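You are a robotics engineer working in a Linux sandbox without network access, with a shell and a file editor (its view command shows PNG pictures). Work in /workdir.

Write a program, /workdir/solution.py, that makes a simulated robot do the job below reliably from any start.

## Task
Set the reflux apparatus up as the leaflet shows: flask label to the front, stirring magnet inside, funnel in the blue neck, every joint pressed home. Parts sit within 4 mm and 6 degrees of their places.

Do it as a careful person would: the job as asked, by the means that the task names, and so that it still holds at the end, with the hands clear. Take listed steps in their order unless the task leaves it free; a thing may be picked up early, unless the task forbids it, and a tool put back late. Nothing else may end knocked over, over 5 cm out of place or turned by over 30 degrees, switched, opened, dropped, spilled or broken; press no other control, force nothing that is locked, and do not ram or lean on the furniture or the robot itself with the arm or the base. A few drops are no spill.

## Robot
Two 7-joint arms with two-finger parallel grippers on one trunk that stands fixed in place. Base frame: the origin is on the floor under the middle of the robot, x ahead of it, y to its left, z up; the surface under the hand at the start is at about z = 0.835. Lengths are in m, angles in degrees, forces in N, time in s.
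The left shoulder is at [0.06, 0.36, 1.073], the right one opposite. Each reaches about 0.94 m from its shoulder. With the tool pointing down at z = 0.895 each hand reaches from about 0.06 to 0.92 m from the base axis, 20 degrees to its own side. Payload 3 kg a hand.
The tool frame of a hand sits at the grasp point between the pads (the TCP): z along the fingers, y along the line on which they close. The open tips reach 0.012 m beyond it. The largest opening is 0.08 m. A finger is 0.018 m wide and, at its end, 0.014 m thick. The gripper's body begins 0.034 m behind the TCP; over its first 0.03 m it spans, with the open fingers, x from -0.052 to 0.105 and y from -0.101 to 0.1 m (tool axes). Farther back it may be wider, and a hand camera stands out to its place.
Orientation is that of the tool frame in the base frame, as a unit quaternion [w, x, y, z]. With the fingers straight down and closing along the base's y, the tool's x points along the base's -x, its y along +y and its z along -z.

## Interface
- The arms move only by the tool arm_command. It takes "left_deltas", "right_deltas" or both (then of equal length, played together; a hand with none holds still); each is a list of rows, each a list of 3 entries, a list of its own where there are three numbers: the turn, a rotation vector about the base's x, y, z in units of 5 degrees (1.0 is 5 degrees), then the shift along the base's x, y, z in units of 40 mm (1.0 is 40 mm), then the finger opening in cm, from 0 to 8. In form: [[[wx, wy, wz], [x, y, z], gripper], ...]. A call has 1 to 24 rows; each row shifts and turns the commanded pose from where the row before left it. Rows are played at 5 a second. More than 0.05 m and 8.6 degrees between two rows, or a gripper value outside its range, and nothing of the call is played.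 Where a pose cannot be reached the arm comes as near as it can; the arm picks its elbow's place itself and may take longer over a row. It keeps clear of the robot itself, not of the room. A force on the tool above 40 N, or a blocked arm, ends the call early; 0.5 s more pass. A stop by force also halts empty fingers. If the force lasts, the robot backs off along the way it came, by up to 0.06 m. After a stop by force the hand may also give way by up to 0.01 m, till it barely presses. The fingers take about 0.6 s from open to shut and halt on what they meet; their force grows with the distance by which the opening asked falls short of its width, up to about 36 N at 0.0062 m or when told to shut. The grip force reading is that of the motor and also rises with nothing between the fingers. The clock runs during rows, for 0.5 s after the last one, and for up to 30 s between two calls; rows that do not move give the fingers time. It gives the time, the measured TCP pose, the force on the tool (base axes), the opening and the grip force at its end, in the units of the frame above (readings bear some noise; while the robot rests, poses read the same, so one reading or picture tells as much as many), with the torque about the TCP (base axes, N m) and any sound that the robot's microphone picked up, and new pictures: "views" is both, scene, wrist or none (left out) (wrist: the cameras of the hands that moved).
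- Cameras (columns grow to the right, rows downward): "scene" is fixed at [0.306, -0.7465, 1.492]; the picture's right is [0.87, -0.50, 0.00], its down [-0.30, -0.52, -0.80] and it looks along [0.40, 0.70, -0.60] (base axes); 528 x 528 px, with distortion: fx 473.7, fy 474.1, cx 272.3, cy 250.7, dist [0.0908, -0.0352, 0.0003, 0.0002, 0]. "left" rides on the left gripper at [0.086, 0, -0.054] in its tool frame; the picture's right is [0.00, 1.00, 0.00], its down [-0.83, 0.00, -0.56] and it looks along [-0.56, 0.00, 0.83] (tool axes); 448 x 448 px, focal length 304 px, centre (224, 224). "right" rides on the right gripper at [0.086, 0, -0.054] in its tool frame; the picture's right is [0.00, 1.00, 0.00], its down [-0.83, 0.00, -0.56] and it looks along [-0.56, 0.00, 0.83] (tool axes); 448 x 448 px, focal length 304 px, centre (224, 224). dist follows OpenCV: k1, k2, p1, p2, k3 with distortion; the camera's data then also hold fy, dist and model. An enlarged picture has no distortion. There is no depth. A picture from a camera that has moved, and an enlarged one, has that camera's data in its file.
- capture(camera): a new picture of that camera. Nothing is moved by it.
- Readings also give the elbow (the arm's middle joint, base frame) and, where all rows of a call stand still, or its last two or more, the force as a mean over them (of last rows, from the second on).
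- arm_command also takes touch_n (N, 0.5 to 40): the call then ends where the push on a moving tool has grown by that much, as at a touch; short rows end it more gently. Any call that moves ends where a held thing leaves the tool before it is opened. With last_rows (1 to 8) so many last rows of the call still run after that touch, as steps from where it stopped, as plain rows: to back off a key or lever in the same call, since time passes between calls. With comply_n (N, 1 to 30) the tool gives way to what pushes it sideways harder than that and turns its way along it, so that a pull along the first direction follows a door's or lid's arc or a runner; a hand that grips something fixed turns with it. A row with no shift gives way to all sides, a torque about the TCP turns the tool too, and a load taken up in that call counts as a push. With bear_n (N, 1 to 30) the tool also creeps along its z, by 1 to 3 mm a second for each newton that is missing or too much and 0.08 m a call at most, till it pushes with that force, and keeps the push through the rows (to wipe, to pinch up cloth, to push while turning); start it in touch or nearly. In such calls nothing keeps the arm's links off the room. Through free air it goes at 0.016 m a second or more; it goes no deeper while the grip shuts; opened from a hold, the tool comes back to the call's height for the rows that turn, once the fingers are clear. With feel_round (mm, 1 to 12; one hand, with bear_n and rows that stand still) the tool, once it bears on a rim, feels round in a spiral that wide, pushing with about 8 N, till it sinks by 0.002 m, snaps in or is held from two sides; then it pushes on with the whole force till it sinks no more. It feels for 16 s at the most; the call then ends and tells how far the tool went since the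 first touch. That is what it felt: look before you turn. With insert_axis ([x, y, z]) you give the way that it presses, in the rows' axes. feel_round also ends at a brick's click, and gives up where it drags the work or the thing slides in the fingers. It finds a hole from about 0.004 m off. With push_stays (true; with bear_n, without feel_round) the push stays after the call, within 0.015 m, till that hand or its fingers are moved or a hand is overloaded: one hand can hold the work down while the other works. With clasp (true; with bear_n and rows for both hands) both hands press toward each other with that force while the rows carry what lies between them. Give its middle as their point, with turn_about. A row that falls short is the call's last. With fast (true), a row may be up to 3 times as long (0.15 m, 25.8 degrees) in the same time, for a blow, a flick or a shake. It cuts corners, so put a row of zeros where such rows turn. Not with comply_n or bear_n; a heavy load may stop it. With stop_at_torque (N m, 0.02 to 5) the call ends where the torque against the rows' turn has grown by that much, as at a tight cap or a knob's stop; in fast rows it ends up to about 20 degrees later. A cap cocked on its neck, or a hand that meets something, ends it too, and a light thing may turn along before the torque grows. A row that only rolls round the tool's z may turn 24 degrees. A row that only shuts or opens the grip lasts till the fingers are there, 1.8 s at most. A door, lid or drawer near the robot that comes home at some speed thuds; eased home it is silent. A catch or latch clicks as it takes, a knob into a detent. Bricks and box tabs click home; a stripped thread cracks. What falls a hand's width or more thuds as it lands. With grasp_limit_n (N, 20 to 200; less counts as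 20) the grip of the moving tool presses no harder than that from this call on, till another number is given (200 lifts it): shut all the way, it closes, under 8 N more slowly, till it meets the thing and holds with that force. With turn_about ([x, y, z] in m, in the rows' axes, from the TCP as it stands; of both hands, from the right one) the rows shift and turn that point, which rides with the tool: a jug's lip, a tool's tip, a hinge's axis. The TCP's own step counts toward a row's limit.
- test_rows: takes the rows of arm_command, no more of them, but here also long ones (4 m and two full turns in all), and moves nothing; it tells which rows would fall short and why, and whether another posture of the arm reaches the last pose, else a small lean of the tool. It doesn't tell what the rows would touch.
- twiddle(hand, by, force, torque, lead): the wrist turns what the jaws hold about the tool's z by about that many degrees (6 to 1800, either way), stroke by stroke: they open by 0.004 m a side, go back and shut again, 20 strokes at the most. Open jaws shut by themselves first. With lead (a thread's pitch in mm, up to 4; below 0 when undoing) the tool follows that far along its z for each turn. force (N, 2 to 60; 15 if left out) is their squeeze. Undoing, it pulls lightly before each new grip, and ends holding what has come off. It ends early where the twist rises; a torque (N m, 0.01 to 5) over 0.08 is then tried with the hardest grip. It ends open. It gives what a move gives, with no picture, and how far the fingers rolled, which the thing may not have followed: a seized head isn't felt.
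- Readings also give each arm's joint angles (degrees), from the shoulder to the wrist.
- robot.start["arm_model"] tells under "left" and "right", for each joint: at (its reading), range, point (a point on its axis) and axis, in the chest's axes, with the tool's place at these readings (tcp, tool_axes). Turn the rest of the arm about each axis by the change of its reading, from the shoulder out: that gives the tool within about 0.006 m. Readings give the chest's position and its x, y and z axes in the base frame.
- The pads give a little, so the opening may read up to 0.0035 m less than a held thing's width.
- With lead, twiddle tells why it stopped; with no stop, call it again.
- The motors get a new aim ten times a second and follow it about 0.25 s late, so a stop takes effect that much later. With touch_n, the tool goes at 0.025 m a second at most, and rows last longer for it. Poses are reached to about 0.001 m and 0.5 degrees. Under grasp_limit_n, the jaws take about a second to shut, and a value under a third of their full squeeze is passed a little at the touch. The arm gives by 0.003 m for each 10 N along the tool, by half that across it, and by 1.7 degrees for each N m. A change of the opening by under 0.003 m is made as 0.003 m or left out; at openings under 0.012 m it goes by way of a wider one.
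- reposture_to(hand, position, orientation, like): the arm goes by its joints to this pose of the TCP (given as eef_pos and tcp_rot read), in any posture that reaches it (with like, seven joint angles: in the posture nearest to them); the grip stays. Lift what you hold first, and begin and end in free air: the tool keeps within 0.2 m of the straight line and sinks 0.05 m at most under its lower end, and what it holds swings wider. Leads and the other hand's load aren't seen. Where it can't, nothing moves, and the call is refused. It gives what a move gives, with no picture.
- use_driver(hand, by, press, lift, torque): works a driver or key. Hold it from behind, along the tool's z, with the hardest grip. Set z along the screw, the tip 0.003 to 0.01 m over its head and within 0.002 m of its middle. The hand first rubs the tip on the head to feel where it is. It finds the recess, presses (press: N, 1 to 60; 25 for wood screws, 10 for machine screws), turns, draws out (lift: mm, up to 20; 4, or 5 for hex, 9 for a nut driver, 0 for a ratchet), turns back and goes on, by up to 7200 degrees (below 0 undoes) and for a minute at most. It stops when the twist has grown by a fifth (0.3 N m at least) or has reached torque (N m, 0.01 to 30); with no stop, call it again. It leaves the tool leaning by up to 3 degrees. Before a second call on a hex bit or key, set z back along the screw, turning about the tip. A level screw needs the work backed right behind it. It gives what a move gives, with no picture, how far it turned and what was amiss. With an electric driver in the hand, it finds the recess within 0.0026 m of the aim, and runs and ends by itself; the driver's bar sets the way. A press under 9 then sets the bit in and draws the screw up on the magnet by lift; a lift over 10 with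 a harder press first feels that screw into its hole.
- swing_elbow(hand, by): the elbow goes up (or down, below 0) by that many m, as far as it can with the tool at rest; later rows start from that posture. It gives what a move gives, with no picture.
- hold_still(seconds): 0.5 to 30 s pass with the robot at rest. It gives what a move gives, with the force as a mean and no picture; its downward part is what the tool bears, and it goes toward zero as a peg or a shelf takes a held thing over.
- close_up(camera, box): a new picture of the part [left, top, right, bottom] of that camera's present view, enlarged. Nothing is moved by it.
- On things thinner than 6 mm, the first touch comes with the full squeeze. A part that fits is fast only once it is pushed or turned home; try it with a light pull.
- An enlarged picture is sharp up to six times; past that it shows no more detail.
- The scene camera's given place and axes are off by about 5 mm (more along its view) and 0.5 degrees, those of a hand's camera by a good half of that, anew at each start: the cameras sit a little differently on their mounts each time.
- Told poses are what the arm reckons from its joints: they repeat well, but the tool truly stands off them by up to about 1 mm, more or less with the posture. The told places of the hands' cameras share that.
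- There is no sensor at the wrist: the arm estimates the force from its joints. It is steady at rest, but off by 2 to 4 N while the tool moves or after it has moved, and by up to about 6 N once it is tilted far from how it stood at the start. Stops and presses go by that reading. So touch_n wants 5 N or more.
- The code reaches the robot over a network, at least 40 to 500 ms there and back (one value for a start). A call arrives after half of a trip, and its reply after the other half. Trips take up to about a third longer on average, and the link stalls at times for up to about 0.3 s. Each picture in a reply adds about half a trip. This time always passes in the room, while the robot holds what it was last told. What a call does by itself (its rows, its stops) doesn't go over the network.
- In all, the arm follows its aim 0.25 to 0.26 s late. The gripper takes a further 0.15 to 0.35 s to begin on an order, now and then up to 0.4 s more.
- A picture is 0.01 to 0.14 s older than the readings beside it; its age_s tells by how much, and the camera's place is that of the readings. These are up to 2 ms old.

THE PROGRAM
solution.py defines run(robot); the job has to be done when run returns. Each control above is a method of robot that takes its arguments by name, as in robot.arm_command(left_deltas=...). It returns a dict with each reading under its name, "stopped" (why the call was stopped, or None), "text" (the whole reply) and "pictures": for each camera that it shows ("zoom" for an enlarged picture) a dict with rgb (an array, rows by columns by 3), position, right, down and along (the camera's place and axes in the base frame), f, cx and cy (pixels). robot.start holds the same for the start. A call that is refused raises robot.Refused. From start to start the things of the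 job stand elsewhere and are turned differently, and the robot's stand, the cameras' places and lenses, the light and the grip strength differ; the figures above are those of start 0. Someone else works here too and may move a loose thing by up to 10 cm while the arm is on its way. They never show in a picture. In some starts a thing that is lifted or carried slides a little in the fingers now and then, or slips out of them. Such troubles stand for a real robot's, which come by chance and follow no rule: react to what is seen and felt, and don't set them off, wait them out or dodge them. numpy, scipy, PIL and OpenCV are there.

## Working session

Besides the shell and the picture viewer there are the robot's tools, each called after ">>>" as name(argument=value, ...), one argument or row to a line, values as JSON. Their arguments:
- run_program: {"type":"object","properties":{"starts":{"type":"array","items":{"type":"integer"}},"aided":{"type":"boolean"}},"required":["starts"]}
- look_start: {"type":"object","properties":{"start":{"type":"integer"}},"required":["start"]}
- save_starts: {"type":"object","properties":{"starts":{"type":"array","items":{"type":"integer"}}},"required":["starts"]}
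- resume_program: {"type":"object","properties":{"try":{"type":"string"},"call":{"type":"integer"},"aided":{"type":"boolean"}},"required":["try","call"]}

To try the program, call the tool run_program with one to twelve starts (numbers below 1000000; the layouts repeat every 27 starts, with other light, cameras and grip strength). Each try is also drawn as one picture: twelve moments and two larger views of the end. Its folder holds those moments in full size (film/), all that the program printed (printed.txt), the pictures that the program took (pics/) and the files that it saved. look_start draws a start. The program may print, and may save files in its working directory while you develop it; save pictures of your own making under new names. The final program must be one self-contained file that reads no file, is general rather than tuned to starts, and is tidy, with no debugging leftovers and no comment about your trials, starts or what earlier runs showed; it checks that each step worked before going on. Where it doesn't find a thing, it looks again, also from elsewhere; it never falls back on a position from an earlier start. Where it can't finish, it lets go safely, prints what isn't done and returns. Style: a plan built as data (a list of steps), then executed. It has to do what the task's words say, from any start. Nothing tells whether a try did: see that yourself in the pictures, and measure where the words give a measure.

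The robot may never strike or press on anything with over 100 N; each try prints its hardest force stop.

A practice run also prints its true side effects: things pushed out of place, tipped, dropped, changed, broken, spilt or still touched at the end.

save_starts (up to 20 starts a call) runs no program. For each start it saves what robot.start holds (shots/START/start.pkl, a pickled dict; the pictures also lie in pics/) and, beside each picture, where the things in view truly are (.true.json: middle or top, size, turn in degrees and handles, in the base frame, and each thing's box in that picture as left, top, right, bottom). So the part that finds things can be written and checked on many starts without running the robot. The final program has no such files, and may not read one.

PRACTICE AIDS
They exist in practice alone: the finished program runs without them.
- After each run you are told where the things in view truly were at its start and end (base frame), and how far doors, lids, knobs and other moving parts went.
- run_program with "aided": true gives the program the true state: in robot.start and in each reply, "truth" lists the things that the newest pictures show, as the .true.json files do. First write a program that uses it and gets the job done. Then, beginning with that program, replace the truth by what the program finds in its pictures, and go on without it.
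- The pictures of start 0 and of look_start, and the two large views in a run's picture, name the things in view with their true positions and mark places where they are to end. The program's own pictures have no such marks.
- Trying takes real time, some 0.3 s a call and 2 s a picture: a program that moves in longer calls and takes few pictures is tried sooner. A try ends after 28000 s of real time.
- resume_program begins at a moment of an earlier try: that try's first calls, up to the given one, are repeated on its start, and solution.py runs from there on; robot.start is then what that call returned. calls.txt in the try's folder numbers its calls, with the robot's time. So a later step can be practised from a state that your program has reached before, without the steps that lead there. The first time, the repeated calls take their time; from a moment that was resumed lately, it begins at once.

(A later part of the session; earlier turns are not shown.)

```bash
cd /workdir; ls; wc -l src/*.py tools/*; cat src/a_geom.py src/b_parts.py
```

```text
pics
runs
shots
solution.py
src
start0
tools
   289 src/a_geom.py
   178 src/b_parts.py
   262 src/c_fit.py
   384 src/d_find.py
   122 src/e_arm.py
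    78 src/f_world.py
   240 src/g_plan.py
   120 src/h_rig.py
    39 tools/base.py
    51 tools/cal.py
    53 tools/cal12.pkl
    32 tools/dbg.py
    41 tools/det.py
    81 tools/dev.py
    12 tools/exp.py
    30 tools/gt.py
     5 tools/gt0.pkl
     6 tools/gt1.pkl
     4 tools/gt10.pkl
     4 tools/gt11.pkl
     4 tools/gt2.pkl
     2 tools/gt3.pkl
     2 tools/gt4.pkl
     1 tools/gt5.pkl
     4 tools/gt6.pkl
     1 tools/gt7.pkl
     6 tools/gt8.pkl
     2 tools/gt9.pkl
    12 tools/mont.py
     6 tools/par.sh
    29 tools/plan.py
     9 tools/tab.py
  2109 total
import collections
import copy
import functools
import itertools

import cv2
import numpy as np
from scipy import ndimage
from scipy.optimize import least_squares
from scipy.spatial import cKDTree
from scipy.spatial.transform import Rotation

# ---------------------------------------------------------------- frames

MM = 0.001
TABLE = 0.835
EX, EY, EZ = np.eye(3)
DOWN = np.diag([-1.0, 1.0, -1.0])
HANDS = ("left", "right")
OTHER = {"left": "right", "right": "left"}
SIDE = {"left": 1.0, "right": -1.0}


def unit(v):
    v = np.asarray(v, float)
    return v / np.maximum(np.linalg.norm(v, axis=-1, keepdims=True), 1e-12)


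def dot(a, b):
    return (a * b).sum(-1)


def turn(axis, degrees):
    """The rotation matrix, or a stack of them for an array of angles."""
    cross = np.cross(np.eye(3), unit(axis))
    angle = np.radians(np.asarray(degrees, float))[..., None, None]
    return np.eye(3) + np.sin(angle) * cross + (1 - np.cos(angle)) * (cross @ cross)


def rotvec(R):
    return Rotation.from_matrix(R).as_rotvec()


def frame(R=np.eye(3), p=np.zeros(3)):
    """A 4 x 4 frame, or a stack of them."""
    R, p = np.asarray(R, float), np.asarray(p, float)
    T = np.zeros(np.broadcast_shapes(R.shape[:-2], p.shape[:-1]) + (4, 4))
    T[..., :3, :3], T[..., :3, 3], T[..., 3, 3] = R, p, 1.0
    return T


def inverse(T):
    R = np.swapaxes(T[..., :3, :3], -1, -2)
    return frame(R, -(R @ T[..., :3, 3:])[..., 0])


def apply(T, points):
    """Points of a frame in its parent's axes; for a stack of frames, one set for each."""
    points = np.asarray(points, float)
    moved = points @ np.swapaxes(T[..., :3, :3], -1, -2)
    return moved + (T[..., :3, 3] if points.ndim == 1 else T[..., None, :3, 3])


def shifted(T, offset):
    return frame(T[..., :3, :3], T[..., :3, 3] + offset)


def backed(T, distance):
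    """A tool frame drawn back along its fingers."""
    return shifted(T, -distance * T[..., :3, 2])


def turned_about(T, R, point):
    return frame(R, point - R @ point) @ T


def axes_from(z, x_hint=EX):
    """A rotation with this z axis, its x axis as near to the hint as can be."""
    z = unit(z)
    x = x_hint - z * (z @ x_hint)
    if np.linalg.norm(x) < 1e-6:
        x = np.cross(z, EY if abs(z[1]) < 0.9 else EZ)
    x = unit(x)
    return np.stack([x, np.cross(z, x), z], 1)


def angle_between(a, b):
    return float(np.degrees(np.arccos(np.clip(unit(a) @ unit(b), -1, 1))))


def angle_about(axis, a, b):
    """The turn (degrees) about a unit axis that takes the direction a toward b."""
    return np.degrees(np.arctan2(dot(np.cross(a, b), axis), dot(a, b) - dot(a, axis) * dot(b, axis)))


def heading(v):
    return float(np.degrees(np.arctan2(v[1], v[0])))


def wrap(degrees, period=360.0):
    return (degrees + period / 2) % period - period / 2


def separation(A, B):
    """Distance (m) and angle (degrees) between two frames."""
    return (float(np.linalg.norm(A[:3, 3] - B[:3, 3])),
            float(np.degrees(np.linalg.norm(rotvec(A[:3, :3].T @ B[:3, :3])))))


def blend(A, B, share):
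    """The frame that lies this share of the straight way from A to B."""
    R = Rotation.from_rotvec(share * rotvec(B[:3, :3] @ A[:3, :3].T)).as_matrix()
    return frame(R @ A[:3, :3], A[:3, 3] + share * (B[:3, 3] - A[:3, 3]))


# ---------------------------------------------------------------- shapes

NOTHING, WHITE, GLASS, BLUE, GREEN, RED, YELLOW, ORANGE, STEEL, GREY, BLACK, NAVY = range(12)
COLOURS = np.array([[45, 45, 45], [215, 215, 210], [120, 125, 125], [25, 70, 170], [30, 150, 60],
                    [190, 30, 25], [220, 190, 40], [175, 115, 70], [165, 160, 158], [150, 155, 160],
                    [25, 25, 25], [25, 45, 75]], float)


class Shape:
    """A rigid thing made of cone frustums and boxes, with lines marked on it. Sizes are given in mm."""

    def __init__(self):
        self.cones = np.zeros((0, 10))
        self.boxes = []
        self.marks = np.zeros((0, 14))
        self.hollow = None
        self._skin = {}

    def lathe(self, profile, base=(0, 0, 0), axis=EZ):
        """Add a turned body; the profile is a list of (z0, z1, r0, r1, material)."""
        axis = unit(axis)
        for z0, z1, r0, r1, material in profile:
            start = (np.asarray(base, float) + axis * z0) * MM
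            self.cones = np.vstack([self.cones, [*start, *axis, (z1 - z0) * MM, r0 * MM, r1 * MM, material]])
        return self

    def box(self, low, high, material, R=np.eye(3), base=(0, 0, 0)):
        low, high = np.asarray(low, float), np.asarray(high, float)
        self.boxes.append((frame(R, (R @ (low + high) / 2 + base) * MM), abs(high - low) / 2 * MM, material))
        return self

    def bore(self, profile, base=(0, 0, 0)):
        """Hollow out a turned body. It counts for distances, not for what is seen."""
        self.hollow = (self.hollow or Shape()).lathe([(*row, NOTHING) for row in profile], base)
        return self

    def mark(self, start, end, face, inward, inside, outside):
        """Add a border between two materials on a face; inward points to the first material."""
        self.marks = np.vstack([self.marks, [*np.multiply(start, MM), *np.multiply(end, MM),
                                             *unit(face), *unit(inward), inside, outside]])
        return self

    def ring(self, centre, radius, inside, outside, face=EZ):
        R = axes_from(face)
        a = np.linspace(0, 2 * np.pi, 49)
        spokes = np.outer(np.cos(a), R[:, 0]) + np.outer(np.sin(a), R[:, 1])
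        rim = np.asarray(centre, float) + spokes * radius * 1.0014
        for k in range(48):
            self.mark(rim[k], rim[k + 1], face, -spokes[k] - spokes[k + 1], inside, outside)
        return self

    def border(self, corners, inside, outside, face=EZ):
        for start, end in zip(corners, np.roll(corners, -1, 0)):
            self.mark(start, end, face, np.mean(corners, 0) - (start + end) / 2, inside, outside)
        return self

    def cast(self, origin, rays, shrink=0.0):
        """Distance to the first surface along each unit ray, and its material."""
        hits, materials = [np.full((len(rays), 1), 9.0)], [[NOTHING]]
        with np.errstate(all="ignore"):
            if len(self.cones):
                axis, length = self.cones[:, 3:6], self.cones[:, 6]
                slope = (self.cones[:, 8] - self.cones[:, 7]) / length
                o = origin - self.cones[:, :3]
                oz, dz = (o * axis).sum(1), rays @ axis.T
                radius = self.cones[:, 7] - shrink * np.hypot(1, slope) + slope * oz
                a = 1 - dz * dz * (1 + slope * slope)
                b = rays @ o.T - dz * (oz + slope * radius)
                c = (o * o).sum(1) - oz * oz - radius * radius
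                t = (-b - np.sqrt(b * b - a * c)) / a
                z = oz + t * dz
                t = np.where((z >= shrink) & (z <= length - shrink) & (t > 0), t, 9.0)
                cap = (np.where(dz > 0, shrink, length - shrink) - oz) / dz
                hits.append(np.minimum(t, np.where(((a * cap + 2 * b) * cap + c <= 0) & (cap > 0), cap, 9.0)))
                materials.append(self.cones[:, 9])
            for T, half, material in self.boxes:
                o, d = (origin - T[:3, 3]) @ T[:3, :3], rays @ T[:3, :3]
                middle, reach = -o / d, (half - shrink) / abs(d)
                near, far = (middle - reach).max(1), (middle + reach).min(1)
                hits.append(np.where((near <= far) & (near > 0), near, 9.0)[:, None])
                materials.append([material])
        hits = np.hstack(hits)
        return hits.min(1), np.concatenate(materials).astype(int)[hits.argmin(1)]

    def distance(self, points):
        """Signed distance of points from the shape."""
        best, line = np.full(len(points), 9.0), None
        for cone in self.cones:
            axis, (length, r0, r1) = cone[3:6], cone[6:9]
            if line is None or axis @ line[3:6] < 0.999 or np.linalg.norm(np.cross(cone[:3] - line[:3], axis)) > 1e-6:
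                line, d = cone, points - cone[:3]
                height = d @ axis
                radial = np.sqrt(np.maximum(np.einsum("ij,ij->i", d, d) - height * height, 0))
            z = height - (cone[:3] - line[:3]) @ axis
            across = radial - r0 - (r1 - r0) / length * np.clip(z, 0, length)
            along = abs(z - length / 2) - length / 2
            outside = np.sqrt(np.maximum(across, 0) ** 2 + np.maximum(along, 0) ** 2)
            best = np.minimum(best, np.where(outside > 0, outside, across))
        for T, half, _ in self.boxes:
            q = abs((points - T[:3, 3]) @ T[:3, :3]) - half
            best = np.minimum(best, np.linalg.norm(np.maximum(q, 0), axis=1) + np.minimum(q.max(1), 0))
        return np.maximum(best, -self.hollow.distance(points)) if self.hollow else best

    def bounds(self):
        """The low and the high corner of a box round the shape."""
        corners = [apply(T, half * sign) for T, half, _ in self.boxes for sign in itertools.product((1, -1), repeat=3)]
        for cone, sign in itertools.product(self.cones, (1, -1)):
            spread = sign * np.sqrt(np.maximum(1 - cone[3:6] ** 2, 0))
            corners += [cone[:3] + cone[7] * spread, cone[:3] + cone[6] * cone[3:6] + cone[8] * spread]
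        return np.min(corners, 0), np.max(corners, 0)

    @property
    def middle(self):
        return (self.bounds[0] + self.bounds[1]) / 2

    @property
    def extent(self):
        return float(np.linalg.norm(self.bounds[1] - self.bounds[0]) / 2)

    def skin(self, step=0.003):
        """Points that cover the surface."""
        if step not in self._skin:
            points = []
            for cone in self.cones:
                R, (length, r0, r1) = axes_from(cone[3:6]), cone[6:9]
                rows = [(s * length, r0 + s * (r1 - r0))
                        for s in np.linspace(0, 1, 2 + int(np.hypot(length, r1 - r0) / step))]
                rows += [(z, r) for z, rim in ((0, r0), (length, r1)) for r in np.arange(0, rim, step)]
                for z, r in rows:
                    a = np.linspace(0, 2 * np.pi, 4 * (1 + int(1.6 * r / step)), endpoint=False)
                    points.append(np.c_[r * np.cos(a), r * np.sin(a), np.full(len(a), z)] @ R.T + cone[:3])
            for T, half, _ in self.boxes:
                ticks = [np.linspace(-h, h, 2 + int(2 * h / step)) for h in half]
                for k in range(3):
                    face = ticks[:k] + [ticks[k][[0, -1]]] + ticks[k + 1:]
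                    points.append(apply(T, np.stack(np.meshgrid(*face), -1).reshape(-1, 3)))
            points = np.unique(np.vstack(points).round(6), axis=0)
            self._skin[step] = points[self.distance(points) > -0.5 * MM]
        return self._skin[step]

    def outline(self, eye, step):
        """Points and tangents of all the lines that may show as edges from this eye."""
        lines, points, tangents = [], [], []
        for cone in self.cones:
            base, axis, (length, r0, r1) = cone[:3], cone[3:6], cone[6:9]
            R = axes_from(axis, eye - base)
            e = (eye - base) @ R
            cos = (r0 + (r1 - r0) / length * e[2]) / max(e[0], 1e-9)
            if abs(cos) < 1:
                for sign in (1, -1):
                    spoke = R @ [cos, sign * np.sqrt(1 - cos * cos), 0]
                    lines.append((base + r0 * spoke, base + r1 * spoke + length * axis))
            for z, r in ((0, r0), (length, r1)):
                a = np.linspace(0, 2 * np.pi, max(6, int(2 * np.pi * r / step)), endpoint=False)
                points.append(base + z * axis + r * (np.outer(np.cos(a), R[:, 0]) + np.outer(np.sin(a), R[:, 1])))
                tangents.append(np.outer(-np.sin(a), R[:, 0]) + np.outer(np.cos(a), R[:, 1]))
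        for T, half, _ in self.boxes:
            for k, a, b in itertools.product(range(3), (1, -1), (1, -1)):
                lines.append(apply(T, [half * np.insert([a, b], k, end) for end in (1, -1)]))
        for start, end in lines:
            n = max(1, int(round(np.linalg.norm(end - start) / step)))
            points.append(start + np.outer((np.arange(n) + 0.5) / n, end - start))
            tangents.append(np.tile(unit(end - start), (n, 1)))
        return np.vstack(points + [np.zeros((0, 3))]), np.vstack(tangents + [np.zeros((0, 3))])

    def marked(self, eye, step):
        """Points on the marks that face this eye, each with the row of its mark."""
        marks = self.marks[(unit(eye - self.marks[:, :3]) * self.marks[:, 6:9]).sum(1) > 0.2]
        run = np.r_[0, np.cumsum(np.linalg.norm(marks[:, 3:6] - marks[:, :3], axis=1))]
        at = np.arange(step / 2, run[-1], step)
        k = np.searchsorted(run, at) - 1
        marks = marks[k]
        return marks[:, :3] + unit(marks[:, 3:6] - marks[:, :3]) * (at - run[k])[:, None], marks


# ---------------------------------------------------------------- the parts, the room and the hands

class Part:
    """A part of the apparatus. Its z axis points up and its x axis to the front when it is in place.

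    host, seat: the part that takes it and its origin there; dip: how far it goes in;
    period: the turn after which it looks the same (0 for round); lying: the tilt of its axis on the counter;
    grips: (point, radius) of the round places to take it by; anchors: (material, point) to search from.
    """

    def __init__(self, shape, host=None, seat=(0, 0, 0), dip=21, period=0, lying=90, grips=(), anchors=()):
        self.shape, self.host, self.period, self.lying = shape, host, period, lying
        self.seat, self.dip = frame(p=np.multiply(seat, MM)), dip * MM
        self.grips = [(np.multiply(point, MM), radius * MM) for point, radius in grips]
        self.anchors = [(material, np.reshape(points, (-1, 3)) * MM) for material, points in anchors]


def on_axis(radius, *heights):
    return [((0, 0, z), radius) for z in heights]


def small_cone(material):
    return 0, 21, 5.8, 7.0, material


def with_socket(shape, top, base=(0, 0)):
    return shape.ring((*base, top), 7.3, GLASS, WHITE)


def block_shape():
    shape = Shape().lathe([(0, 34.5, 68, 68, NOTHING), (34.5, 35.5, 68, 68, WHITE)]).ring((0, 0, 35.5), 50.2, GREY, WHITE)
    shape.lathe([(0, 36, 11.2, 11.2, NOTHING), (36, 37, 11.2, 11.2, WHITE)], (57.9, 52.2, 0))
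    for angle in (45, 135, 225, 315):
        shape.box((52, -6.5, 35), (54, 6.5, 58), NOTHING, turn(EZ, angle))
    return shape.bore([(7, 18, 29, 41.4), (18, 28, 41.4, 47.5), (28, 36, 47.5, 50.3), (36, 80, 50.3, 50.3)])


def flask_shape():
    arc = np.radians(np.linspace(-56.8, 73, 12))
    z, r = 43.5 + 52 * np.sin(arc), 52 * np.cos(arc)
    shape = Shape().lathe([(z[k], z[k + 1], r[k], r[k + 1], GLASS) for k in range(11)])
    shape.lathe([(93, 106, 15, 15, GLASS), (106, 135.5, 15, 15, WHITE)]).ring((0, 0, 135.5), 13.0, GLASS, WHITE)
    for y, band in ((-38, BLUE), (38, RED)):
        shape.lathe([(70, 98.5, 9.9, 9.9, GLASS), (98.5, 105.7, 9.9, 9.9, WHITE), (105.7, 119.7, 10.1, 10.1, band),
                     (119.7, 122.7, 9.9, 9.9, WHITE)], (0, y, 0))
        with_socket(shape, 122.7, (0, y))
    return shape


def funnel_shape():
    shape = Shape().lathe([small_cone(WHITE), (21, 24, 9.3, 9.3, GLASS), (24, 28, 9.3, 5, GLASS), (28, 49, 5, 5, GLASS),
                           (49, 62, 5, 15, GLASS), (62, 107, 15, 15, GLASS), (107, 115, 15, 10, GLASS),
                           (115, 139, 10, 10, WHITE)])
    shape.lathe([(-12, 12, 4.5, 4.5, WHITE)], (0, 0, 38.5), EX)
    return with_socket(shape.box((12, -10, 36.2), (20, 10, 40.8), BLUE), 139)


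def condenser_shape():
    shape = Shape().lathe([(0, 26.5, 10.4, 11.75, WHITE), (26.5, 29, 14.3, 14.3, GLASS), (29, 34, 14.3, 8.7, GLASS),
                           (34, 40, 8.7, 8.7, GLASS), (40, 48, 8.7, 14.9, GLASS), (48, 135, 14.9, 14.9, GLASS),
                           (135, 143, 14.9, 10, GLASS), (143, 167, 10, 10, WHITE)])
    for z in (60, 123):
        shape.lathe([(14, 33, 3.7, 3.7, WHITE)], (0, 0, z), -EX)
    return with_socket(shape, 167)


def stopper_shape():
    shape = Shape().lathe([small_cone(BLUE)])
    for angle in (22.5, 67.5, 112.5, 157.5):
        shape.box((-11.1, -4.6, 21), (11.1, 4.6, 35), BLUE, turn(EZ, angle))
    return shape


def thermometer_shape():
    shape = Shape().lathe([(0, 171.5, 3.2, 3.2, YELLOW), (171.5, 173, 3.2, 1.5, GLASS)])
    for angle in (30, 90, 150):
        shape.box((-6, -3.46, 128), (6, 3.46, 139.5), YELLOW, turn(EZ, angle))
    return shape


def sleeve_shape():
    shape = Shape().lathe([(0, 18.4, 10.2, 10.2, RED)])
    return shape.ring((0, 0, 18.4), 3.3, BLACK, RED).ring((0, 0, 0), 6.9, BLACK, RED, -EZ)


PARTS = {
    "block": Part(block_shape(), period=360),
    "flask": Part(flask_shape(), "block", (0, 0, 8), 36, 360, 92,
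                  on_axis(15, 124) + [((0, y, 112), 10) for y in (-38, 38)],
                  [(RED, (0, 38, 113)), (BLUE, (0, -38, 113))]),
    "drying tube": Part(with_socket(Shape().lathe([
        (0, 20.5, 5.8, 7, WHITE), (20.5, 23.5, 9.5, 9.5, GLASS), (23.5, 27, 9.5, 5, GLASS), (27, 33.5, 5, 12, GLASS),
        (33.5, 61, 11.8, 11.8, ORANGE), (61, 67, 12, 10, GLASS), (67, 91, 10.1, 10.1, WHITE)]), 91),
        "condenser", (0, 0, 146), grips=on_axis(12, 48) + on_axis(10, 81), anchors=[(ORANGE, (0, 0, 47))]),
    "thermometer": Part(thermometer_shape(), "sleeve", (0, 0, -109.6), 128, 60, 92,
                        on_axis(3.2, 153, 161), [(YELLOW, np.outer(range(44, 170, 10), EZ))]),
    "bung": Part(Shape().lathe([small_cone(GREEN), (21, 34, 10.5, 10.5, GREEN), (34, 35, 10.5, 9.5, GREEN),
                                (35, 43, 3, 3, WHITE)]),
                 "drying tube", (0, 0, 70), lying=77, grips=on_axis(10.5, 28, 31.5, 35), anchors=[(GREEN, (0, 0, 26))]),
    "stopper": Part(stopper_shape(), "funnel", (0, 0, 118), period=45,
                    grips=on_axis(11.1, 28, 31.5, 35), anchors=[(BLUE, (0, 0, 26))]),
    "sleeve": Part(sleeve_shape(), "adaptor", (0, 0, 39), 8, grips=on_axis(10.2, 10, 13.5), anchors=[(RED, (0, 0, 9))]),
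    "condenser": Part(condenser_shape(), "flask", (0, 0, 109), 26.5, 360, 90,
                      on_axis(14.9, 77, 92, 107) + on_axis(10, 157), [(GLASS, np.outer(range(10, 160, 12), EZ))]),
    "funnel": Part(funnel_shape(), "flask", (0, -38, 101.3), 21, 360, 90,
                   on_axis(15, 75, 95) + on_axis(10, 129), [(GLASS, np.outer(range(58, 135, 10), EZ)), (BLUE, (16, 0, 38.5))]),
    "adaptor": Part(Shape().lathe([small_cone(WHITE), (21, 39, 10.3, 10.3, WHITE), (39, 47, 6.6, 6.6, WHITE)])
                    .ring((0, 0, 47), 3.6, GLASS, WHITE),
                    "flask", (0, 38, 101.3), grips=on_axis(10.3, 31.5, 35), anchors=[(WHITE, np.outer((20, 29), EZ))]),
    "dial": Part(Shape().lathe([(0, 3, 0.5, 2, STEEL), (3, 80, 2, 2, STEEL), (80, 83, 3, 16, STEEL),
                                (83, 94, 16, 16, STEEL)]).ring((0, 0, 94), 14.5, WHITE, STEEL),
                 "block", (57.9, 52.2, 7), 30, lying=92, grips=on_axis(16, 88.5, 91), anchors=[(STEEL, np.outer(range(16, 92, 8), EZ))]),
    "magnet": Part(Shape().lathe([(-9.4, -7.2, 3, 5.2, WHITE), (-7.2, 7.2, 5.2, 5.2, WHITE), (7.2, 9.4, 5.2, 3, WHITE)]),
                   "flask", grips=on_axis(5, 0), anchors=[(WHITE, (0, 0, 0))]),
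}

# The room's frame has its origin on the counter under the middle of the long rack.
RACKS = (((0, 0), (22, 130), 28), ((110, 0), (30, 120), 33), ((110, 590), (70, 22), 50))
RACK_HOLES = ([(0, y, 7.2, 28) for y in (-100, -50, 0, 50, 100)]
              + [(110, -80, 7.2, 33), (110, 0, 12, 33), (110, 80, 7.2, 33), (151, 591, 3.6, 50), (70, 591, 2.4, 50)])
COUNTER_FRONT, COUNTER_END = -87 * MM, -206 * MM


def racks_shape():
    shape = Shape()
    for (x, y), (a, b), height in RACKS:
        shape.box((x - a, y - b, 0), (x + a, y + b, height), NOTHING)
        shape.border(np.array([(x - a, y - b, height), (x + a, y - b, height), (x + a, y + b, height),
                               (x - a, y + b, height)], float), GREY, NOTHING)
    for x, y, radius, height in RACK_HOLES:
        shape.bore([(3, height + 20, radius, radius)], (x, y, 0))
    return shape


def leaflet_shape():
    lean = turn(EY, 35)
    shape = Shape().box((0, -210, 0), (4, 210, 322), NOTHING, lean, (-95, 0, 3))
    corners = np.array([(0, -210, 0), (0, 210, 0), (0, 210, 322), (0, -210, 322)]) @ lean.T + (-95, 0, 3)
    return shape.border(corners, WHITE, NOTHING, -lean[:, 0])


FURNITURE = {
    "counter": Shape().box((COUNTER_FRONT / MM, COUNTER_END / MM, -835), (600, 1500, 0), NOTHING),
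    "racks": racks_shape(),
    "balance": Shape().box((50, 745, 0), (360, 1045, 170), NOTHING),
    "shelf": Shape().box((235, -260, 470), (600, 1500, 560), NOTHING).box((560, -600, 0), (700, 1500, 900), NOTHING),
}
LEAFLET = leaflet_shape()

MOUNT = frame(axes_from([-0.5626, 0, 0.8267], EY), [0.086, 0, -0.054])
PAD = 3 * MM
PALM = [((-21, -101, -50), (21, 101, -34)), ((-26, -101, -70), (26, 101, -50)), ((-32, -101, -104), (32, 101, -70)),
        ((-52, -18, -84), (-20, 18, -47)), ((28, -8, -108), (72, 8, -76)), ((-26, -92, -155), (26, 92, -112))]
CAMERA_BOX = ((73, -14, -86), (113, 14, -49))
FINGER = [((-8.7, 0, -6), (8.7, 14.4, 11)), ((-6, 0, 11), (6, 14, 12)), ((-10, 0, -34), (10, 14.4, -6)),
          ((-10.5, 14.4, -34), (10.5, 26.5, -21))]
FINGER_LINES = [((8.5, 9.45, -4), (8.5, 9.45, 8), EX, -EY, BLACK, GREY),
                ((-7.5, 8.04, -5.65), (7.5, 8.04, -5.65), (0.5, 0, -1), EZ, BLACK, GREY),
                ((8.5, 14.25, -4), (8.5, 14.25, 8), EX, -EY, GREY, NOTHING),
                ((8.5, 0, 9.85), (8.5, 8, 9.85), EX, -EZ, BLACK, NOTHING)]


@functools.cache
def hand_shape(opening_mm, body=True):
    """The gripper in its tool frame, or its fingers alone."""
    shape = Shape()
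    for (low, high), side in itertools.product(FINGER, (1, -1)):
        shape.box(np.add(low, (0, opening_mm / 2, 0)) * (1, side, 1),
                  np.add(high, (0, opening_mm / 2, 0)) * (1, side, 1), NOTHING)
    for side in (1, -1):
        shape.box((-10, 0, -19), (10, -10 * side, 0), NOTHING, turn(EX, 35 * side), (0, side * (opening_mm / 2 + 15.7), -5.5))
    if body:
        for low, high in [*PALM, CAMERA_BOX]:
            shape.box(low, high, NOTHING)
        shape.lathe([(-240, -104, 46, 46, NOTHING)])
    return shape
```

```bash
cd /workdir; cat src/c_fit.py
```

```text
# ---------------------------------------------------------------- pictures and pose fitting

class Lens:
    """How a hand's camera truly sits: its turn from the told axes, and the TCP's place in its own axes."""

    def __init__(self, turn=np.eye(3), tcp=inverse(MOUNT)[:3, 3]):
        self.turn, self.tcp = turn, tcp

    def pose(self, told_axes, tcp):
        R = told_axes @ self.turn
        return frame(R, tcp - R @ self.tcp)


class View:
    """A picture with its camera's pose, and the placed shapes (the hands) that may hide things in it."""

    def __init__(self, picture, tcp=np.zeros(3), lens=Lens(), screens=()):
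        u, _, w = np.linalg.svd(np.stack([picture["right"], picture["down"], picture["along"]], 1))
        self.told_axes, self.told_eye, self.tcp = u @ w, np.array(picture["position"]), tcp
        self.pose = lens.pose(self.told_axes, tcp)
        self.rgb = np.asarray(picture["rgb"])
        self.size = self.rgb.shape[0]
        self.f, self.centre = picture["f"], np.array([picture["cx"], picture["cy"]])
        self.screens = list(screens)

    @property
    def eye(self):
        return self.pose[:3, 3]

    def project(self, points):
        """Pixel coordinates and depth."""
        q = (np.asarray(points) - self.eye) @ self.pose[:3, :3]
        return q[..., :2] / np.maximum(q[..., 2:], 1e-3) * self.f + self.centre, q[..., 2]

    def rays(self, pixels):
        xy = (np.asarray(pixels, float) - self.centre) / self.f
        return unit(np.concatenate([xy, np.ones_like(xy[..., :1])], -1)) @ self.pose[:3, :3].T

    def tones(self, pixels, blur):
        """The blurred picture, its bright end compressed, at a two-dimensional array of pixel coordinates."""
        low = np.clip(pixels.min((0, 1)) - 3 * blur - 2, 0, self.size - 2).astype(int)
        high = np.clip(pixels.max((0, 1)) + 3 * blur + 3, low + 2, self.size).astype(int)
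        image = cv2.GaussianBlur(compress(self.rgb[low[1]:high[1], low[0]:high[0]]), (0, 0), max(blur, 0.6))
        at = (pixels - low - 0.5).astype(np.float32)
        return cv2.remap(image, at[..., 0], at[..., 1], cv2.INTER_LINEAR, borderMode=cv2.BORDER_REPLICATE)

    def sees(self, points, others=(), border=3, screened=True):
        """Which points lie in the picture and are hidden by none of the placed shapes."""
        pixels, depth = self.project(points)
        seen = (depth > 0.02) & (pixels > border).all(1) & (pixels < self.size - border).all(1)
        rays, reach = unit(points - self.eye), np.linalg.norm(points - self.eye, axis=1)
        for shape, T in [*(self.screens if screened else ()), *others]:
            to_shape = apply(T, shape.middle) - self.eye
            along = rays @ to_shape
            near = seen & (to_shape @ to_shape - along ** 2 < shape.extent ** 2) & (along - shape.extent < reach)
            if near.any():
                seen[near] = shape.cast(apply(inverse(T), self.eye), rays[near] @ T[:3, :3])[0] > reach[near] - 0.5 * MM
        return seen


def compress(rgb):
    return np.sqrt((np.asarray(rgb, np.float32) + 8) / 263)


def visible_edges(shape, T, view, step, others):
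    """Edge points of a placed shape: place, pixel, pixel normal and the materials on both sides."""
    eye = apply(inverse(T), view.eye)
    points, tangents = shape.outline(eye, step)
    count = len(points)
    extra, marks = shape.marked(eye, step)
    points = np.vstack([points, extra])
    tangents = np.vstack([tangents, unit(marks[:, 3:6] - marks[:, :3])])
    rays, reach = unit(points - eye), np.linalg.norm(points - eye, axis=1)
    across = np.cross(rays, tangents)
    keep = (np.linalg.norm(across, axis=1) > 0.25) & (shape.cast(eye, rays, 0.1 * MM)[0] > reach - 1.5 * MM)
    across = unit(across)
    ahead, behind = (shape.cast(eye, unit(points[:count] + sign * 0.2 * MM * across[:count] - eye))[1]
                     for sign in (1, -1))
    inward = (across[count:] * marks[:, 9:12]).sum(1) > 0
    ahead = np.r_[ahead, np.where(inward, marks[:, 12], marks[:, 13])].astype(int)
    behind = np.r_[behind, np.where(inward, marks[:, 13], marks[:, 12])].astype(int)
    keep &= ahead != behind
    points, tangents, across = apply(T, points[keep]), tangents[keep] @ T[:3, :3].T, across[keep] @ T[:3, :3].T
    seen = view.sees(points + across * MM, others) & view.sees(points - across * MM, others)
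    points, tangents, across = points[seen], tangents[seen], across[seen]
    pixels = view.project(points)[0]
    normals = unit(view.project(points + tangents * 0.1 * MM)[0] - pixels)[:, ::-1] * [1, -1]
    normals *= np.sign((normals * (view.project(points + across * 0.1 * MM)[0] - pixels)).sum(1))[:, None]
    return points, pixels, normals, ahead[keep][seen], behind[keep][seen]


class EdgeProfiles:
    """Edge strength across every model edge of every view, as a function of a small change of pose."""

    BINS = 24

    def __init__(self, shape, T, views, centre, reach, step, others):
        motions, strengths, pitches, view_of = [np.zeros((0, 6))], [np.zeros((0, 2 * self.BINS + 1))], [], []
        for k, view in enumerate(views):
            points, pixels, normals, ahead, behind = visible_edges(shape, T, view, step, others)
            if len(points) == 0:
                continue
            depth = view.project(points)[1]
            metres = np.median(depth) / view.f
            pitch = max(0.5, reach / metres / self.BINS)
            offsets = np.arange(-self.BINS - 1, self.BINS + 2) * pitch
            grid = pixels[:, None] + normals[:, None] * offsets[:, None]
            along = (normals[:, ::-1] * [1, -1])[:, None] * max(1.0, 0.3 * step / metres)
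            blur = max(0.5, 0.7 * pitch)
            tones = view.tones(np.vstack([grid - along, grid, grid + along]), blur).reshape(3, len(grid), -1, 3).mean(0)
            slope = (tones[:, 2:] - tones[:, :-2]) / (2 * pitch) * np.hypot(blur, 0.8) * 2.5
            size = np.linalg.norm(slope, axis=2)
            expected = unit(compress(COLOURS[ahead]) - compress(COLOURS[behind]))
            agree = np.maximum((slope * expected[:, None]).sum(2) / (size + 1e-6), 0)
            unsure = np.where((ahead == NOTHING) | (behind == NOTHING), 0.4, 0.1)[:, None]
            strengths.append(size * (unsure + (1 - unsure) * agree ** 2))
            xy = (pixels - view.centre) / view.f
            push = np.c_[normals, -(normals * xy).sum(1)] @ view.pose[:3, :3].T * (view.f / depth / pitch)[:, None]
            motions.append(np.c_[push, np.cross(points - centre, push)])
            pitches += [pitch * metres] * len(points)
            view_of += [k] * len(points)
        self.motion, self.raw = np.vstack(motions), np.vstack(strengths)
        self.strength = self.raw ** 2 / (self.raw ** 2 + 0.12 ** 2)
        self.pitch, self.view_of = np.array(pitches), np.array(view_of, int)

    def search(self, mean, root, rng):
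        """The change of pose, drawn from a Gaussian and then narrowed, that meets the most edges."""
        rows = np.arange(len(self.motion))[::1 + len(self.motion) // 500]
        centre, spread = np.zeros(6), np.eye(6)
        for width in (2.5, 2.0, 1.5, 1.0):
            table = ndimage.gaussian_filter1d(self.strength[rows], width, axis=1)
            table[:, [0, -1]] = table.mean()
            draws = centre + rng.standard_normal((1500, 6)) @ spread.T
            bins = np.clip(np.rint((mean + draws @ root.T) @ self.motion[rows].T) + self.BINS, 0, 2 * self.BINS)
            score = table[np.arange(len(rows)), bins.astype(int)].mean(1) - 0.002 * (draws ** 2).sum(1)
            best = draws[np.argsort(-score)[:25]]
            centre, spread = best[:5].mean(0), np.linalg.cholesky(np.cov(best.T) + 0.002 * np.eye(6))
        return mean + root @ best[0]

    def settle(self, change, mean, information, width):
        """Robust least squares onto the nearest strong edges; gives the change and its information."""
        low, mid, high = self.raw[:, :-2], self.raw[:, 1:-1], self.raw[:, 2:]
        peaks = np.where((mid > low) & (mid >= high), self.strength[:, 1:-1] * np.sqrt(mid), 0)
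        places = np.arange(1 - self.BINS, self.BINS) + np.clip(
            0.5 * (high - low) / np.maximum(2 * mid - low - high, 1e-9), -0.5, 0.5)
        worth = min(1.0, 40 * len(set(self.view_of)) / len(self.motion))
        for sigma in np.geomspace(width, max(width / 3, 0.2 * MM), 8):
            bins = np.maximum(sigma / self.pitch, 1.2)
            gap = places - (self.motion @ change)[:, None]
            pull = peaks * np.exp(-0.5 * (gap / bins[:, None]) ** 2)
            total = pull.sum(1) + 1e-9
            weight = worth * total / (total + 0.1) / bins ** 2
            normal = (self.motion * weight[:, None]).T @ self.motion + information
            change = change + np.linalg.solve(normal, self.motion.T @ (weight * (pull * gap).sum(1) / total)
                                              + information @ (mean - change))
        return change, normal

    def support(self, change):
        """For each edge point, how strong an edge lies on it."""
        gap = abs(np.arange(-self.BINS, self.BINS + 1) - (self.motion @ change)[:, None])
        return (self.strength * (gap <= np.maximum(0.5 * MM / self.pitch, 1.6)[:, None])).max(1)


class Fit:
    """A fitted pose, the share of its edges that the views show, and how loosely they fix it (m)."""

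    def __init__(self, pose, quality=0.0, by_view=(), looseness=1.0):
        self.pose, self.quality, self.by_view, self.looseness = pose, quality, by_view, looseness


def fit_pose(shape, T, views, shift=3 * MM, tilt=5.0, others=(), axes=np.eye(3), pivot=None, step=None):
    """Refine a pose from the edges in the views.

    shift (m) and tilt (degrees) are the expected errors along and about the given axes, at the pivot.
    """
    pivot = shape.middle if pivot is None else np.asarray(pivot, float)
    extent = shape.extent + np.linalg.norm(pivot - shape.middle)
    step = step or float(np.clip(extent / 20, 1 * MM, 3 * MM))
    shift, tilt = np.ones(3) * shift, np.ones(3) * np.radians(tilt)
    root = np.zeros((6, 6))
    root[:3, :3], root[3:, 3:] = axes * shift, axes * tilt
    information = np.linalg.inv(root @ root.T)
    wide = max(2.0 * np.hypot(shift.max(), 0.7 * extent * np.median(tilt)), 2 * MM)
    first, rng, result = T, np.random.default_rng(0), Fit(T)
    for stage, reach in enumerate((wide, max(wide / 3, 2 * MM), 1.5 * MM)):
        centre = apply(T, pivot)
        mean = np.r_[apply(first, pivot) - centre, rotvec(first[:3, :3] @ T[:3, :3].T)]
        edges = EdgeProfiles(shape, T, views, centre, reach, step, others)
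        if len(edges.motion) < 12:
            return Fit(T)
        change = edges.search(mean, root, rng) if stage == 0 else np.zeros(6)
        change, normal = edges.settle(change, mean, information, reach / (8, 4, 4)[stage])
        T = shifted(turned_about(T, Rotation.from_rotvec(change[3:]).as_matrix(), centre), change[:3])
        support = edges.support(change)
        by_view = [support[edges.view_of == k].mean() if (edges.view_of == k).sum() >= 8 else np.nan
                   for k in range(len(views))]
        result = Fit(T, support.mean(), by_view, np.sqrt(np.linalg.eigvalsh(np.linalg.inv(normal)[:3, :3])[-1]))
    return result


# ---------------------------------------------------------------- camera calibration

def find_tcp(views, close_ups, opening):
    """The TCP's place in a camera's axes, from the lines that show on the fingers."""
    lines, half = Shape(), opening / MM / 2
    for side, (start, end, face, inward, *materials) in itertools.product((1, -1), FINGER_LINES):
        lines.mark(*(np.add(point, (0, half, 0)) * (1, side, 1) for point in (start, end)), face,
                   np.multiply(inward, (1, side, 1)), *materials)
    lines.bounds = -np.array([9, half + 10, 8]) * MM, np.array([9, half + 10, 8]) * MM
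    T = frame(MOUNT[:3, :3].T, np.mean([(view.tcp - view.told_eye) @ view.told_axes for view in views], 0))
    for group, shift in ((views + close_ups, 1.8 * MM), (close_ups, 0.6 * MM)):
        bare = [copy.copy(view) for view in group]
        for view in bare:
            view.pose, view.screens = np.eye(4), []
        T = fit_pose(lines, T, bare, shift, 0.2, pivot=np.zeros(3), step=0.5 * MM).pose
    return T[:3, 3]


def matched_rays(views):
    """Rays (camera axes) of the features that two views share, with the numbers of the views."""
    sift, features, matches = cv2.SIFT_create(2000, contrastThreshold=0.01, enable_precise_upscale=True), [], []
    for view in views:
        mask = np.full((view.size,) * 2, 255, np.uint8)
        mask[290:, :130] = mask[290:, 318:] = 0
        points, marks = sift.detectAndCompute((compress(view.rgb).mean(2) * 250).astype(np.uint8), mask)
        small = [k for k, point in enumerate(points) if point.size < 12]
        features.append((view.rays(np.reshape([points[k].pt for k in small], (-1, 2)) + 0.5),
                         marks[small] if small else None))
    for i, j in itertools.combinations(range(len(views)), 2):
        if min(len(features[i][0]), len(features[j][0])) < 10:
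            continue
        pairs = [(a.queryIdx, a.trainIdx) for a, b in cv2.BFMatcher().knnMatch(features[i][1], features[j][1], k=2)
                 if a.distance < 0.8 * b.distance]
        a, b = (features[k][0][column] for k, column in zip((i, j), np.reshape(pairs, (-1, 2)).astype(int).T))
        normal, base = np.cross(a, b), views[j].eye - views[i].eye
        reach = np.array([dot(np.cross(base, ray), normal) / (dot(normal, normal) + 1e-12) for ray in (b, a)])
        good = (abs(unit(normal) @ base) < 0.012) & (reach > 0.15).all(0) & (reach < 0.9).all(0)
        matches += [(i, j, u @ views[i].pose[:3, :3], v @ views[j].pose[:3, :3], r)
                    for u, v, r in zip(a[good], b[good], np.hypot(*reach)[good])]
    return [np.array(column) for column in zip(*matches)]


def find_turns(views, lenses):
    """The turn of each hand's camera that makes the rays to common features meet; views: (hand, view)."""
    hands = np.array([HANDS.index(hand) for hand, _ in views])
    told, tcps = (np.array([getattr(view, key) for _, view in views]) for key in ("told_axes", "tcp"))
    offsets = np.array([lenses[hand].tcp for hand, _ in views])
    i, j, a, b, reach = matched_rays([view for _, view in views])

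    def misses(x, scale):
        R = told @ Rotation.from_rotvec(x[:6].reshape(2, 3)[hands] * 1e-3).as_matrix()
        eyes = tcps - (R @ offsets[..., None])[..., 0] + (hands[:, None] - 0.5) * x[6:] * MM
        normal = unit(np.cross((R[i] @ a[..., None])[..., 0], (R[j] @ b[..., None])[..., 0]))
        miss = dot(normal, eyes[j] - eyes[i]) / reach * 304 / scale
        return np.r_[np.sign(miss) * np.sqrt(np.log1p(miss * miss)) * scale / 0.4, x[:6] / 5, x[6:]]

    x = np.zeros(9)
    for scale in (3, 1, 0.5):
        x = least_squares(misses, x, args=(scale,)).x
    return dict(zip(HANDS, Rotation.from_rotvec(x[:6].reshape(2, 3) * 1e-3).as_matrix()))
```

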